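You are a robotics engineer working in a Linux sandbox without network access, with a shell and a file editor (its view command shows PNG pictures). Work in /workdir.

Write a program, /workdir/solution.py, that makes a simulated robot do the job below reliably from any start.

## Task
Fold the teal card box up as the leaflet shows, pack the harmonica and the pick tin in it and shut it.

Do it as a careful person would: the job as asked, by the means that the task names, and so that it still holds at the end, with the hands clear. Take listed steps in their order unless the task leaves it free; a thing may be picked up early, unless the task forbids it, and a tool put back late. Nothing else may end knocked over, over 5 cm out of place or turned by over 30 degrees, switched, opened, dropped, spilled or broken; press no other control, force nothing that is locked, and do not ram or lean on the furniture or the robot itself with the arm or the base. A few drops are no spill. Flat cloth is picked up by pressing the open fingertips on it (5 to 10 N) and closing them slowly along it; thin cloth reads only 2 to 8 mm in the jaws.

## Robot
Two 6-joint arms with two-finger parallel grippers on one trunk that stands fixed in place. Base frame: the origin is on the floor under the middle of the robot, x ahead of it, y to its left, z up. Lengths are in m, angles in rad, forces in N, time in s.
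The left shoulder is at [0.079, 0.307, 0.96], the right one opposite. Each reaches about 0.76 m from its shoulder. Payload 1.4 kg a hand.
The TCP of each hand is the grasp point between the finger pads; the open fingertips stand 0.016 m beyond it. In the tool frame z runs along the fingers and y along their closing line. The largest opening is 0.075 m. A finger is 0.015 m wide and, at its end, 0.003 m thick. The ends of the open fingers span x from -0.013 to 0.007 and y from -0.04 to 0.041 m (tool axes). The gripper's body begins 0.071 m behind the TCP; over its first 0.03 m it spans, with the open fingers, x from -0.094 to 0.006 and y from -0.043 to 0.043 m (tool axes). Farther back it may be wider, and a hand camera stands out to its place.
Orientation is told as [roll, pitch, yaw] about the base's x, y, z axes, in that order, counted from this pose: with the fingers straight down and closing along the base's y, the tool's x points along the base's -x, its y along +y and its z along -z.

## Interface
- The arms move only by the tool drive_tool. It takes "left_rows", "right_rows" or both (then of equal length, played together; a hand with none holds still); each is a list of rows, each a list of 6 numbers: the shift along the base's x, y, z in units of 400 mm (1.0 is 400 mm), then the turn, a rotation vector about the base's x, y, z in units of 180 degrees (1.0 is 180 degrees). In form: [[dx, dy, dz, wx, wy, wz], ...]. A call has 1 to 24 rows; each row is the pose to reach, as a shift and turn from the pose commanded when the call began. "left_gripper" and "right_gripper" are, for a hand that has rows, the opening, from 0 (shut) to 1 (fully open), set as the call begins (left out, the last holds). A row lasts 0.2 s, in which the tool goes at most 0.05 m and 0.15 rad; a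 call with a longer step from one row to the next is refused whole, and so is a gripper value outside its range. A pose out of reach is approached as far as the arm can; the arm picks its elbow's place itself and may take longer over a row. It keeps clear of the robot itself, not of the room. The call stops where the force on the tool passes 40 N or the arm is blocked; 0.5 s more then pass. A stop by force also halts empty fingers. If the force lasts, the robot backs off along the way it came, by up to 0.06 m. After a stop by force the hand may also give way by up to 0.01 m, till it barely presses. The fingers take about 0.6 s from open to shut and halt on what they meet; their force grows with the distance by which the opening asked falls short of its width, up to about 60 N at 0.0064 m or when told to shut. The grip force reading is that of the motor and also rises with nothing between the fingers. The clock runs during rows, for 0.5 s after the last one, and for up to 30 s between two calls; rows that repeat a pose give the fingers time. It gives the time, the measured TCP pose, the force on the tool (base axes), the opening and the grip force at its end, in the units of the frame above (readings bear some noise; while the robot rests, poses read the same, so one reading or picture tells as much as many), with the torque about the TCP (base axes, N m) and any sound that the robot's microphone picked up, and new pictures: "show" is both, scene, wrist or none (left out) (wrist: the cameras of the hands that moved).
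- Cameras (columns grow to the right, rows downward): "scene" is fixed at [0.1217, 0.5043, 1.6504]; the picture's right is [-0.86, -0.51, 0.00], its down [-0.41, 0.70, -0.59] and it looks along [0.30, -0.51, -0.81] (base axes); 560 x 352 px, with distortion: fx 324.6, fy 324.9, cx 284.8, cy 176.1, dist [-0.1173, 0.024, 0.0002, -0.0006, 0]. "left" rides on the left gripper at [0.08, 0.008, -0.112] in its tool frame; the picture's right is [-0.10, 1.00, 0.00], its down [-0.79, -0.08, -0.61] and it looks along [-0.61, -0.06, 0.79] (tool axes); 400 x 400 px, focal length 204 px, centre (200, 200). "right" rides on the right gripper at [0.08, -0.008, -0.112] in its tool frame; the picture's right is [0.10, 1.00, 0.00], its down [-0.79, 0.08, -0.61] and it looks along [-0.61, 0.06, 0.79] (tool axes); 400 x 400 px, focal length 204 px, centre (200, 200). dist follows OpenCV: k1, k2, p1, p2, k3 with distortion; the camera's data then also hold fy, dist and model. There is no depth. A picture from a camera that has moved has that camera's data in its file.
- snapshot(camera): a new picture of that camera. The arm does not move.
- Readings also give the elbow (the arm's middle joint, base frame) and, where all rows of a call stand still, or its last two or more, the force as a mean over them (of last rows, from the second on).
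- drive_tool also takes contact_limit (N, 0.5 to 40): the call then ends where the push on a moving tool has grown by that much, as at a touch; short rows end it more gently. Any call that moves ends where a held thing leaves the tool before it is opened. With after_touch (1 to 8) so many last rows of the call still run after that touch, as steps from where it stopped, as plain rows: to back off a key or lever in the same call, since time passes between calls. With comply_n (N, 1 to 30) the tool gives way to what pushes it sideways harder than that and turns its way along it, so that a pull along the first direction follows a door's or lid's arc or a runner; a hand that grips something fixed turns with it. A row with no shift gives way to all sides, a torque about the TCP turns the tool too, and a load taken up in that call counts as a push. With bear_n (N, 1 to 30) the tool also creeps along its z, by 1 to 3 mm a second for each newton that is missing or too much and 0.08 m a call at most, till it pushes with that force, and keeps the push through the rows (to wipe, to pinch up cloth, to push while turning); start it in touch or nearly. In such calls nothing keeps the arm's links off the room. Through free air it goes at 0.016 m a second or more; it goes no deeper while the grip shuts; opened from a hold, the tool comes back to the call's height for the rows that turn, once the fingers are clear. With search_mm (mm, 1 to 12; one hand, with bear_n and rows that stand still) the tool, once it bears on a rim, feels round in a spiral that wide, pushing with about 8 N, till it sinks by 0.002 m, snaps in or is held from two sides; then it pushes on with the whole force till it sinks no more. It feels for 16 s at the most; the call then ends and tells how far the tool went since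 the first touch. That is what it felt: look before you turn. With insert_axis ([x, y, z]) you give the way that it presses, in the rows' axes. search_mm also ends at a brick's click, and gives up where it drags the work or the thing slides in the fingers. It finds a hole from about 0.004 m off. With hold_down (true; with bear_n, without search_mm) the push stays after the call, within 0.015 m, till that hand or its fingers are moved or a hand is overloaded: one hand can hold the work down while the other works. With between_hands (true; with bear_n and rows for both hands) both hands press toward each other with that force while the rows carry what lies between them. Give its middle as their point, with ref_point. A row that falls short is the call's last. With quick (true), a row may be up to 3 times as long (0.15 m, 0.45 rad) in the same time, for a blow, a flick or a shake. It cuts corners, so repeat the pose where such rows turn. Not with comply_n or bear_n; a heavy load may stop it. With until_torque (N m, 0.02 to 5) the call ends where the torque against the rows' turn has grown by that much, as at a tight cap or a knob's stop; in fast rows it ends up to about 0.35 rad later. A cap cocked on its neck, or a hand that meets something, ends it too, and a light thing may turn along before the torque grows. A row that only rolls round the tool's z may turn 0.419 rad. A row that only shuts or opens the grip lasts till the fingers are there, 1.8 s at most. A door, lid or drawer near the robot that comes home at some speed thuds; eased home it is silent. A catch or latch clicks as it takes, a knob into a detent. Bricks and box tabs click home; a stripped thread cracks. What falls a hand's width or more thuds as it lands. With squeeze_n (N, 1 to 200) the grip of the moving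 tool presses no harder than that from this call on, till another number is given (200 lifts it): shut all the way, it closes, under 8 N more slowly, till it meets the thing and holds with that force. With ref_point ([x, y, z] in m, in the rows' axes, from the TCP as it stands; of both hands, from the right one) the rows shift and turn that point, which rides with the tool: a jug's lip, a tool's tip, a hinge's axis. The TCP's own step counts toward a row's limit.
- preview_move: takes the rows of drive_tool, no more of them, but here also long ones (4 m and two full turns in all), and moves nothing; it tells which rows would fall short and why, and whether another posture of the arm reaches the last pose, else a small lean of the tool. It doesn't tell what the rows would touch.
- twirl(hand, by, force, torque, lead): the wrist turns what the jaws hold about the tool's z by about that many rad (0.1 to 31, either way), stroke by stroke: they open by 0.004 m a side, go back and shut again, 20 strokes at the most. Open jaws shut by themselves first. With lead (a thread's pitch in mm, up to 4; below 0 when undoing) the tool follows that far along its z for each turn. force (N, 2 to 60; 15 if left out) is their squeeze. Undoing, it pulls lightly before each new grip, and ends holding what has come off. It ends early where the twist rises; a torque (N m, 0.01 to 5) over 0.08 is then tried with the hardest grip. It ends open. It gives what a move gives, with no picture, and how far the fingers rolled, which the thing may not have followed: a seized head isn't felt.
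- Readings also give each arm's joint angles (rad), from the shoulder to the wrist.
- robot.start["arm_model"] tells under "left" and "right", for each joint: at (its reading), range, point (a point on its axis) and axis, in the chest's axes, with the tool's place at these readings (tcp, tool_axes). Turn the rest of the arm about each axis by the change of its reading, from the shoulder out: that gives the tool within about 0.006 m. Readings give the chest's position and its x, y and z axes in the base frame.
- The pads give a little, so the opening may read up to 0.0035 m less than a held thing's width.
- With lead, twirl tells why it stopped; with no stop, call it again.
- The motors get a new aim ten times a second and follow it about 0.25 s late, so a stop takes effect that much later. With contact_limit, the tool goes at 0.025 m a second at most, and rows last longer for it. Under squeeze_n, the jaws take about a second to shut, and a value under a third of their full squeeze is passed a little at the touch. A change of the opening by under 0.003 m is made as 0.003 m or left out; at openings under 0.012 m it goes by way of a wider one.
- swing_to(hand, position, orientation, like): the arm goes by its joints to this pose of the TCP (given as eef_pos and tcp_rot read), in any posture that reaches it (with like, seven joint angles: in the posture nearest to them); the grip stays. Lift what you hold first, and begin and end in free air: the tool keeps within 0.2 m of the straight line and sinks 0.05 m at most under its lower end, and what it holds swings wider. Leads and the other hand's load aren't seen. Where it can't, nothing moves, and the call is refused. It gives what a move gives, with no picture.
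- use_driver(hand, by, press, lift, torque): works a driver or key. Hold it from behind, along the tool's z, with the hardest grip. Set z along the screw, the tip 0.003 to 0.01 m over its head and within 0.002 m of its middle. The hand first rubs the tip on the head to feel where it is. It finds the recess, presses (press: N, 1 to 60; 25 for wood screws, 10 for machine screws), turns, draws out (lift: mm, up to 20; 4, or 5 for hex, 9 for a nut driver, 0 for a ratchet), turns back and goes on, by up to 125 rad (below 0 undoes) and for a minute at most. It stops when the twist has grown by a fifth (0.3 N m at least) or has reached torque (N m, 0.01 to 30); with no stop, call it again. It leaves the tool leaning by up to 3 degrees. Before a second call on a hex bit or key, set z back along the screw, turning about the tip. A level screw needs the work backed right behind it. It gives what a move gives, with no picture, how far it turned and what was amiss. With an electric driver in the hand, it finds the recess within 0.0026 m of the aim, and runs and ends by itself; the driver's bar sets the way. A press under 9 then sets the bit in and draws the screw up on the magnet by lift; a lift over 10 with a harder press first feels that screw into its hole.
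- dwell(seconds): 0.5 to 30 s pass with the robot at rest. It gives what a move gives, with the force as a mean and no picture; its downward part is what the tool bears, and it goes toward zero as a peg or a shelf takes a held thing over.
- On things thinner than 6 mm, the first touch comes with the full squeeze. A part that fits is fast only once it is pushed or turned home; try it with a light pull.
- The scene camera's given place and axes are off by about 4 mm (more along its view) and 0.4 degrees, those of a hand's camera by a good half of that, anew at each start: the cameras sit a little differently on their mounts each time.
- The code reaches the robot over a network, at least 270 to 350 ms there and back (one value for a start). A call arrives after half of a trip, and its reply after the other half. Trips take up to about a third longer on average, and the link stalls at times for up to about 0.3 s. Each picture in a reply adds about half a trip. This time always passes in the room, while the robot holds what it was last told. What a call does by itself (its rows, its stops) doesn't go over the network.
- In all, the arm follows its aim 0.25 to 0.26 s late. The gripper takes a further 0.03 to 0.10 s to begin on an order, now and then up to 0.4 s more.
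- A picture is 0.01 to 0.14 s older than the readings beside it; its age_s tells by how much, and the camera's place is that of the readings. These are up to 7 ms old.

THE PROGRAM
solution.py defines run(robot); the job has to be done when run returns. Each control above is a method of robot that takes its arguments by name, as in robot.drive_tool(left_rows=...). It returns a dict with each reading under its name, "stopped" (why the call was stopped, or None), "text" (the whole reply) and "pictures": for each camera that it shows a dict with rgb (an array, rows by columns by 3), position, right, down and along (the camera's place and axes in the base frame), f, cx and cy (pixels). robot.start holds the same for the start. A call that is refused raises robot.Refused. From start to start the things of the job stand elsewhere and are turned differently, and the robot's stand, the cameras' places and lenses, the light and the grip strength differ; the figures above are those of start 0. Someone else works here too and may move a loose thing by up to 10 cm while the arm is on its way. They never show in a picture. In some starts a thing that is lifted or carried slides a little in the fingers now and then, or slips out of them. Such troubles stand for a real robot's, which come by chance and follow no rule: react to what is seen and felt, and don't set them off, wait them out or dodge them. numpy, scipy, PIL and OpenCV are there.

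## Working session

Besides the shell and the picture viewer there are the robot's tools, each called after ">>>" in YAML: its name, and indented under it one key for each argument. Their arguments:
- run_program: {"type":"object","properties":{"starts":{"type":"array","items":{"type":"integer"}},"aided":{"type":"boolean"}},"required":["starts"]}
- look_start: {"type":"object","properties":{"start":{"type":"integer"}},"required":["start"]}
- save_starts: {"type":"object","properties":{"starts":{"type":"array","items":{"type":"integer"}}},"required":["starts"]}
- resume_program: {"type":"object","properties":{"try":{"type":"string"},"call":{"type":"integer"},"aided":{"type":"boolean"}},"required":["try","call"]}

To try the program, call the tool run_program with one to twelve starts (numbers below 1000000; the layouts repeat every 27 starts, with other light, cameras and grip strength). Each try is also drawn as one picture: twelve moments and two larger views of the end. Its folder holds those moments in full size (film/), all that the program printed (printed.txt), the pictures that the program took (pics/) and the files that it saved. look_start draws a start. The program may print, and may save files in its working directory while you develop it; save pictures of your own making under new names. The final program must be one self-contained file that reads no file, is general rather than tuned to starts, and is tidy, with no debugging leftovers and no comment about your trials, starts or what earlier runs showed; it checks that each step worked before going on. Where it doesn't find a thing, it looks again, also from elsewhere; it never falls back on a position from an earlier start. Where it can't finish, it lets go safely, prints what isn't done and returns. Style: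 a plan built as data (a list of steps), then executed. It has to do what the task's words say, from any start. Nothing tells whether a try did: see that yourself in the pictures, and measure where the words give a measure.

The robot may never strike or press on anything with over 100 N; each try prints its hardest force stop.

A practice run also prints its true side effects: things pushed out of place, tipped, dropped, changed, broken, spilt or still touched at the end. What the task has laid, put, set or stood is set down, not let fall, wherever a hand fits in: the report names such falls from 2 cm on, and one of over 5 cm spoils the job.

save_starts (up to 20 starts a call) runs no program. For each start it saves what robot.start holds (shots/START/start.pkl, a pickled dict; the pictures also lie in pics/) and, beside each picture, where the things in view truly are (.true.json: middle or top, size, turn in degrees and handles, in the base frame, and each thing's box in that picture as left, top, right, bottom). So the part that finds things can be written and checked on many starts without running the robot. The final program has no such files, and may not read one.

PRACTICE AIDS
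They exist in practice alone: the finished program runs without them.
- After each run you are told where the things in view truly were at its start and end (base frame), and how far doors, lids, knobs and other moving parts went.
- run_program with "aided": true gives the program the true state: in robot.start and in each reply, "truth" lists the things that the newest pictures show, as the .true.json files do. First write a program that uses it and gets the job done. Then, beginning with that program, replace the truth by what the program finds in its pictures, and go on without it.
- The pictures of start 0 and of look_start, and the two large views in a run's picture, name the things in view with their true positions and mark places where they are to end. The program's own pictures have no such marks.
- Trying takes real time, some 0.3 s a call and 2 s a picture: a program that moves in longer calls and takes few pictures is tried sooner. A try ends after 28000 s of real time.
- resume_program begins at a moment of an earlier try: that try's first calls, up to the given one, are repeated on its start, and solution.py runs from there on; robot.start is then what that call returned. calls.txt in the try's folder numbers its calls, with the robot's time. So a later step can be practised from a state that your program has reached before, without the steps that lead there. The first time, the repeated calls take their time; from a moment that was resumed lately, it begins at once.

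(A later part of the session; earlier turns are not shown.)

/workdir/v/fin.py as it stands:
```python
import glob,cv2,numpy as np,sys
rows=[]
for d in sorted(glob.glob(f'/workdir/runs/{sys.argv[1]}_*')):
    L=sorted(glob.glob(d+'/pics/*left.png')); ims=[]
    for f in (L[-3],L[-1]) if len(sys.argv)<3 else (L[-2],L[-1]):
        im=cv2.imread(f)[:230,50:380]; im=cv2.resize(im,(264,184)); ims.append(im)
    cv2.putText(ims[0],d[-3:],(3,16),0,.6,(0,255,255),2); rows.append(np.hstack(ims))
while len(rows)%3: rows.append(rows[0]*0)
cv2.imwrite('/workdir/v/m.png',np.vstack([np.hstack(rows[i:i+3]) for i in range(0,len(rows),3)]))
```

View /workdir/v/m.png

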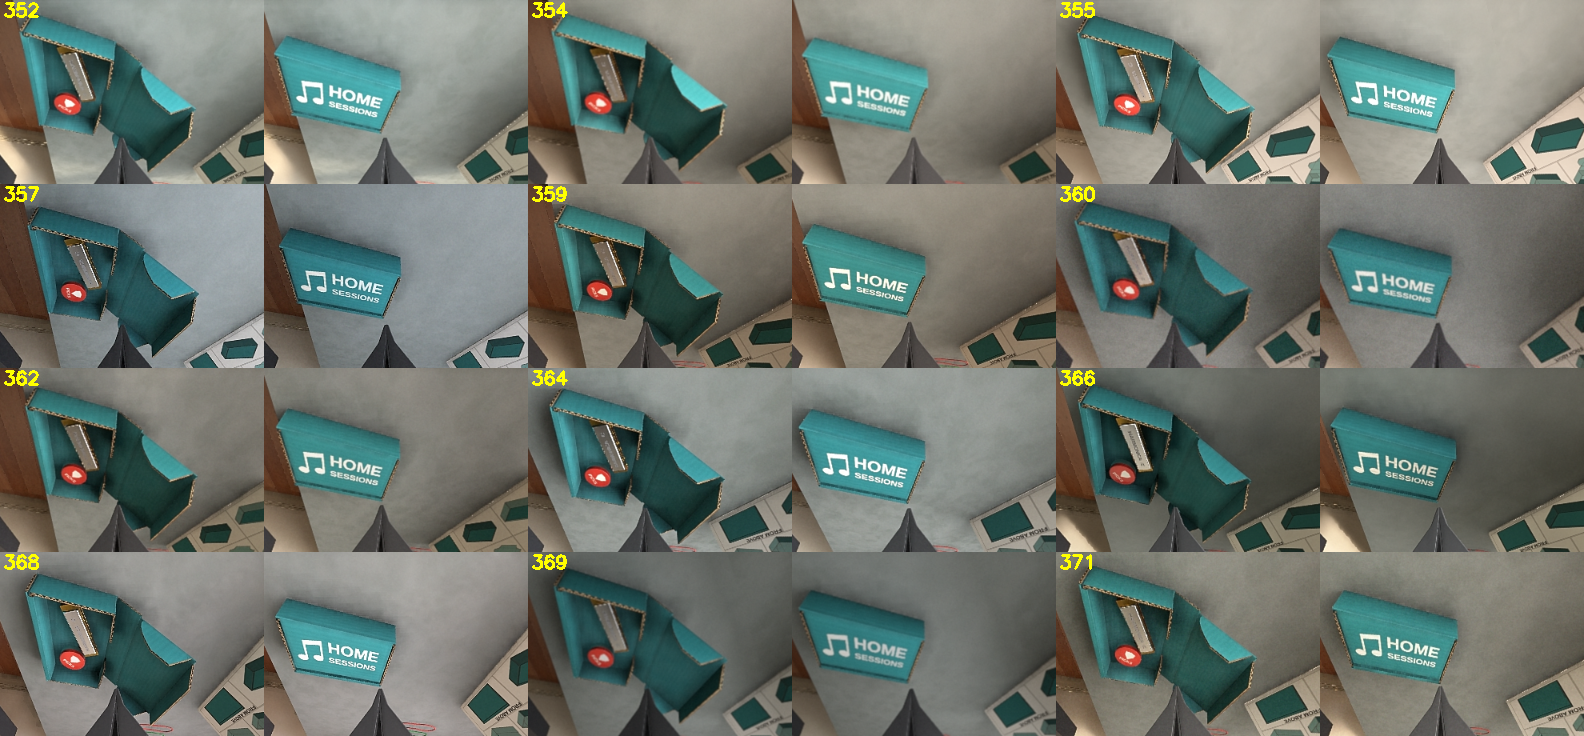

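>>> run_program:
  starts: [373,374,376]
  aided: false

```text
start 373: the program ran to its end; ended at 668 s after 315 calls; force stops 0; side effects: none; picture: runs/128_start373/film.png
truly, at the start (base frame, m): teal card box middle [0.404, -0.121, 0.751], turned -29.0 degrees; harmonica middle [0.454, 0.211, 0.76], turned 77.0 degrees; teal card box inside top [0.405, -0.119, 0.753], turned -29.0 degrees; pick tin middle [0.474, -0.316, 0.759], turned -78.0 degrees; teal card box left back ear middle [0.346, 0.002, 0.751], turned to 0.0 degrees (shut 90.0, open 0.0); teal card box left side middle [0.308, -0.068, 0.751], turned to -0.0 degrees (shut 90.0, open 0.0); teal card box left lid wing middle [0.393, 0.065, 0.751], turned to 0.0 degrees (shut 90.0, open 0.0); teal card box left front ear middle [0.268, -0.14, 0.751], turned to -0.0 degrees (shut 90.0, open 0.0); teal card box back wall middle [0.443, -0.05, 0.751], turned to -0.0 degrees (shut 90.0, open 0.0); teal card box lid middle [0.479, 0.016, 0.751], turned to -0.0 degrees (shut 90.0, open 0.0); teal card box lid flap middle [0.513, 0.077, 0.751], turned to 0.0 degrees (shut 90.0, open 0.0); teal card box front wall middle [0.366, -0.191, 0.751], turned to -0.0 degrees (shut 90.0, open 0.0); teal card box wall top middle [0.353, -0.215, 0.751], turned to -0.0 degrees (shut 90.0, open 0.0); teal card box inner wall middle [0.34, -0.238, 0.751], turned to -0.0 degrees (shut 90.0, open 0.0); teal card box right lid wing middle [0.567, -0.03, 0.751], turned to 0.0 degrees (shut 90.0, open 0.0); teal card box right back ear middle [0.539, -0.103, 0.751], turned to 0.0 degrees (shut 90.0, open 0.0)
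truly, at the end (base frame, m): teal card box wall top middle [0.401, -0.075, 0.799], turned to 88.1 degrees (shut 90.0, open 0.0); teal card box front wall middle [0.401, -0.078, 0.775], turned to 89.4 degrees (shut 90.0, open 0.0); teal card box lid flap middle [0.401, -0.066, 0.777], turned to 85.8 degrees (shut 90.0, open 0.0); teal card box inner wall middle [0.401, -0.071, 0.776], turned to 91.0 degrees (shut 90.0, open 0.0); teal card box lid middle [0.401, -0.014, 0.797], turned to 93.9 degrees (shut 90.0, open 0.0); teal card box back wall middle [0.4, 0.037, 0.775], turned to 87.4 degrees (shut 90.0, open 0.0); teal card box right side middle [0.488, -0.02, 0.775], turned to 89.6 degrees (shut 90.0, open 0.0); teal card box left side middle [0.314, -0.022, 0.775], turned to 89.4 degrees (shut 90.0, open 0.0); orange t-shirt middle [0.684, 0.319, 0.784], its own corners (two of the hem, then the upper outer ends) [[0.764, 0.324, 0.751], [0.693, 0.311, 0.751], [0.631, 0.414, 0.751], [0.738, 0.258, 0.751]], the middle of its top edge [0.604, 0.331, 0.76], 17% lying open; box leaflet middle [0.865, 0.007, 0.883], turned -96.0 degrees
truly, parts that move: teal card box left back ear turns from 90 (shut) to 0 (open) degrees: 0 at the start, -16.9 to 150.9 on the way, 89.4 at the end; teal card box left side turns from 90 (shut) to 0 (open) degrees: -0 at the start, -0.1 to 142.2 on the way, 89.4 at the end; teal card box left lid wing turns from 90 (shut) to 0 (open) degrees: 0 at the start, -0.1 to 172 on the way, 92.4 at the end; teal card box left front ear turns from 90 (shut) to 0 (open) degrees: -0 at the start, -16.9 to 146.9 on the way, 89.6 at the end; teal card box back wall turns from 90 (shut) to 0 (open) degrees: -0 at the start, -0.8 to 90.5 on the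 way, 87.4 at the end; teal card box lid turns from 90 (shut) to 0 (open) degrees: -0 at the start, -0.1 to 93.9 on the way, 93.9 at the end; teal card box lid flap turns from 90 (shut) to 0 (open) degrees: 0 at the start, 0 to 114 on the way, 85.8 at the end; teal card box front wall turns from 90 (shut) to 0 (open) degrees: -0 at the start, -0.1 to 92.5 on the way, 89.4 at the end
The box is folded, packed and shut.

start 374: the program ran to its end; ended at 699 s after 322 calls; force stops 0; side effects: none; picture: runs/128_start374/film.png
truly, at the start (base frame, m): teal card box middle [0.456, -0.101, 0.751], turned -128.0 degrees; harmonica middle [0.431, 0.197, 0.76], turned 81.0 degrees; teal card box inside top [0.457, -0.102, 0.753], turned -128.0 degrees; pick tin middle [0.431, -0.306, 0.759], turned -97.0 degrees; teal card box inner wall middle [0.35, -0.019, 0.751], turned to -0.0 degrees (shut 90.0, open 0.0); teal card box wall top middle [0.371, -0.035, 0.751], turned to -0.0 degrees (shut 90.0, open 0.0); teal card box front wall middle [0.392, -0.052, 0.751], turned to -0.0 degrees (shut 90.0, open 0.0); teal card box left front ear middle [0.458, 0.037, 0.751], turned to -0.0 degrees (shut 90.0, open 0.0); teal card box right side middle [0.388, -0.188, 0.751], turned to -0.0 degrees (shut 90.0, open 0.0); teal card box right front ear middle [0.323, -0.137, 0.751], turned to -0.0 degrees (shut 90.0, open 0.0); teal card box right back ear middle [0.451, -0.236, 0.751], turned to 0.0 degrees (shut 90.0, open 0.0); teal card box left side middle [0.523, -0.013, 0.751], turned to -0.0 degrees (shut 90.0, open 0.0); teal card box right lid wing middle [0.52, -0.275, 0.751], turned to 0.0 degrees (shut 90.0, open 0.0); teal card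 box back wall middle [0.519, -0.15, 0.751], turned to -0.0 degrees (shut 90.0, open 0.0); teal card box lid middle [0.578, -0.196, 0.751], turned to -0.0 degrees (shut 90.0, open 0.0); teal card box left back ear middle [0.586, -0.062, 0.751], turned to 0.0 degrees (shut 90.0, open 0.0)
truly, at the end (base frame, m): teal card box wall top middle [0.386, -0.077, 0.799], turned to 87.8 degrees (shut 90.0, open 0.0); teal card box front wall middle [0.386, -0.08, 0.775], turned to 89.4 degrees (shut 90.0, open 0.0); teal card box lid flap middle [0.386, -0.069, 0.777], turned to 85.8 degrees (shut 90.0, open 0.0); teal card box inner wall middle [0.386, -0.073, 0.776], turned to 91.3 degrees (shut 90.0, open 0.0); teal card box back wall middle [0.39, 0.034, 0.775], turned to 87.4 degrees (shut 90.0, open 0.0); teal card box lid middle [0.388, -0.016, 0.797], turned to 93.8 degrees (shut 90.0, open 0.0); teal card box right side middle [0.474, -0.027, 0.775], turned to 89.5 degrees (shut 90.0, open 0.0); teal card box left lid wing middle [0.307, -0.016, 0.78], turned to 92.5 degrees (shut 90.0, open 0.0); teal card box left side middle [0.301, -0.02, 0.775], turned to 89.4 degrees (shut 90.0, open 0.0); orange t-shirt middle [0.685, 0.319, 0.784], its own corners (two of the hem, then the upper outer ends) [[0.764, 0.323, 0.751], [0.694, 0.311, 0.751], [0.631, 0.414, 0.751], [0.738, 0.257, 0.751]], the middle of its top edge [0.604, 0.331, 0.76], 17% lying open; box leaflet middle [0.852, -0.02, 0.883], turned -76.0 degrees
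truly, parts that move: teal card box inner wall turns from 90 (shut) to 0 (open) degrees: -0 at the start, -0 to 109.3 on the way, 91.3 at the end; teal card box wall top turns from 90 (shut) to 0 (open) degrees: -0 at the start, -0 to 97.4 on the way, 87.8 at the end; teal card box front wall turns from 90 (shut) to 0 (open) degrees: -0 at the start, -0 to 91.2 on the way, 89.4 at the end; teal card box left front ear turns from 90 (shut) to 0 (open) degrees: -0 at the start, -23.7 to 148.5 on the way, 89.6 at the end; teal card box right side turns from 90 (shut) to 0 (open) degrees: -0 at the start, -0.1 to 145.7 on the way, 89.5 at the end; teal card box right front ear turns from 90 (shut) to 0 (open) degrees: -0 at the start, -26.6 to 149.1 on the way, 89.6 at the end; teal card box right back ear turns from 90 (shut) to 0 (open) degrees: 0 at the start, -26.6 to 149.3 on the way, 89.4 at the end; teal card box left side turns from 90 (shut) to 0 (open) degrees: -0 at the start, -0 to 144.7 on the way, 89.4 at the end
The box is folded, packed and shut.

start 376: the program ran to its end; ended at 650 s after 309 calls; force stops 0; side effects: none; picture: runs/128_start376/film.png
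truly, at the start (base frame, m): teal card box middle [0.503, 0.124, 0.751], turned -54.0 degrees; harmonica middle [0.54, 0.378, 0.76], turned -34.0 degrees; teal card box inside top [0.504, 0.125, 0.753], turned -54.0 degrees; pick tin middle [0.543, -0.181, 0.759], turned -54.0 degrees; green plug middle [0.612, -0.424, 0.757], turned 90.0 degrees; green plug middle [0.612, -0.466, 0.757], turned 90.0 degrees; red plug middle [0.612, -0.383, 0.757], turned 90.0 degrees; red plug middle [0.612, -0.341, 0.757], turned 90.0 degrees; teal card box left side middle [0.438, 0.213, 0.751], turned to -0.0 degrees (shut 90.0, open 0.0); teal card box left back ear middle [0.503, 0.26, 0.751], turned to 0.0 degrees (shut 90.0, open 0.0); teal card box left front ear middle [0.371, 0.165, 0.751], turned to -0.0 degrees (shut 90.0, open 0.0)
truly, at the end (base frame, m): teal card box wall top middle [0.37, -0.077, 0.799], turned to 84.8 degrees (shut 90.0, open 0.0); teal card box front wall middle [0.37, -0.08, 0.775], turned to 89.4 degrees (shut 90.0, open 0.0); teal card box inner wall middle [0.37, -0.073, 0.776], turned to 94.3 degrees (shut 90.0, open 0.0); teal card box lid flap middle [0.37, -0.068, 0.777], turned to 85.7 degrees (shut 90.0, open 0.0); teal card box lid middle [0.369, -0.016, 0.797], turned to 93.9 degrees (shut 90.0, open 0.0); teal card box back wall middle [0.369, 0.035, 0.775], turned to 87.4 degrees (shut 90.0, open 0.0); teal card box right side middle [0.456, -0.022, 0.775], turned to 89.4 degrees (shut 90.0, open 0.0); teal card box left side middle [0.283, -0.024, 0.775], turned to 89.4 degrees (shut 90.0, open 0.0); red plug middle [0.612, -0.341, 0.757], turned 90.0 degrees; red plug middle [0.612, -0.383, 0.757], turned 90.0 degrees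; box leaflet middle [0.856, 0.13, 0.883], turned -95.0 degrees; green plug middle [0.612, -0.424, 0.757], turned 90.0 degrees
truly, parts that move: teal card box left side turns from 90 (shut) to 0 (open) degrees: -0 at the start, -0 to 145.3 on the way, 89.4 at the end; teal card box left back ear turns from 90 (shut) to 0 (open) degrees: 0 at the start, -25.3 to 149.2 on the way, 89.4 at the end; teal card box left front ear turns from 90 (shut) to 0 (open) degrees: -0 at the start, -25.3 to 149.5 on the way, 89.6 at the end; teal card box front wall turns from 90 (shut) to 0 (open) degrees: -0 at the start, -0 to 91.5 on the way, 89.4 at the end; teal card box wall top turns from 90 (shut) to 0 (open) degrees: -0 at the start, -0.1 to 88.4 on the way, 84.8 at the end; teal card box inner wall turns from 90 (shut) to 0 (open) degrees: -0 at the start, -0 to 108.8 on the way, 94.3 at the end; teal card box back wall turns from 90 (shut) to 0 (open) degrees: -0 at the start, -0.7 to 90.5 on the way, 87.4 at the end; teal card box left lid wing turns from 90 (shut) to 0 (open) degrees: 0 at the start, -0.1 to 172 on the way, 93.4 at the end
The box is folded, packed and shut.
```

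```bash
cd /workdir; cmp solution.py v/final_126.py && echo same; wc -l solution.py; grep -n -i -E "truth|open\(|pickle|imwrite|debug|todo|trial|start [0-9]|earlier|import " solution.py; grep -n "print(" solution.py; python3 -m pyflakes solution.py 2>&1 | head; python3 v/fin.py 128
```

```text
same
1676 solution.py
7:import re
8:from collections import namedtuple
9:from contextlib import suppress
10:from functools import partial
12:import cv2
13:import numpy as np
14:from scipy.ndimage import map_coordinates
15:from scipy.optimize import least_squares
16:from scipy.spatial.transform import Rotation
1467:def footprint(name, thing):
1478:    points = footprint(name, thing)
1488:              for other, thing in job.things.items() if other != name for point in footprint(other, thing)]
1582:    x, y, _ = vec([job.in_box(on_table(point)) for point in footprint(name, job.things[name])]).T
1648:        print(f'{step.name}: {trouble}')
1671:        print(f'{left_to_do[0].name}: {trouble}')
1674:        print('Not done:', '; '.join(step.name for step in left_to_do))
1676:        print('The box is folded, packed and shut.')
python3.13: No module named pyflakes
```

View /workdir/v/m.png

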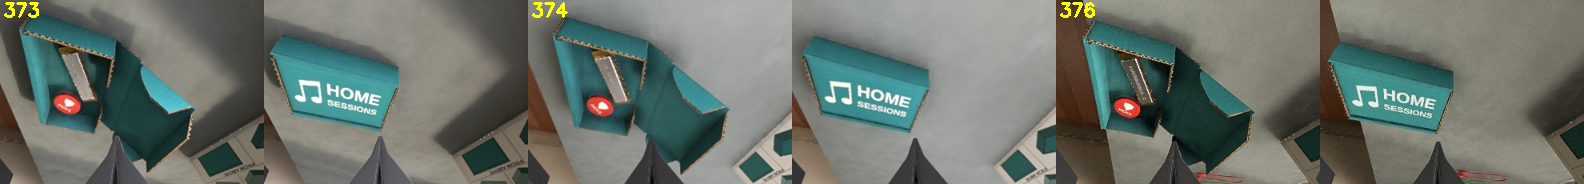

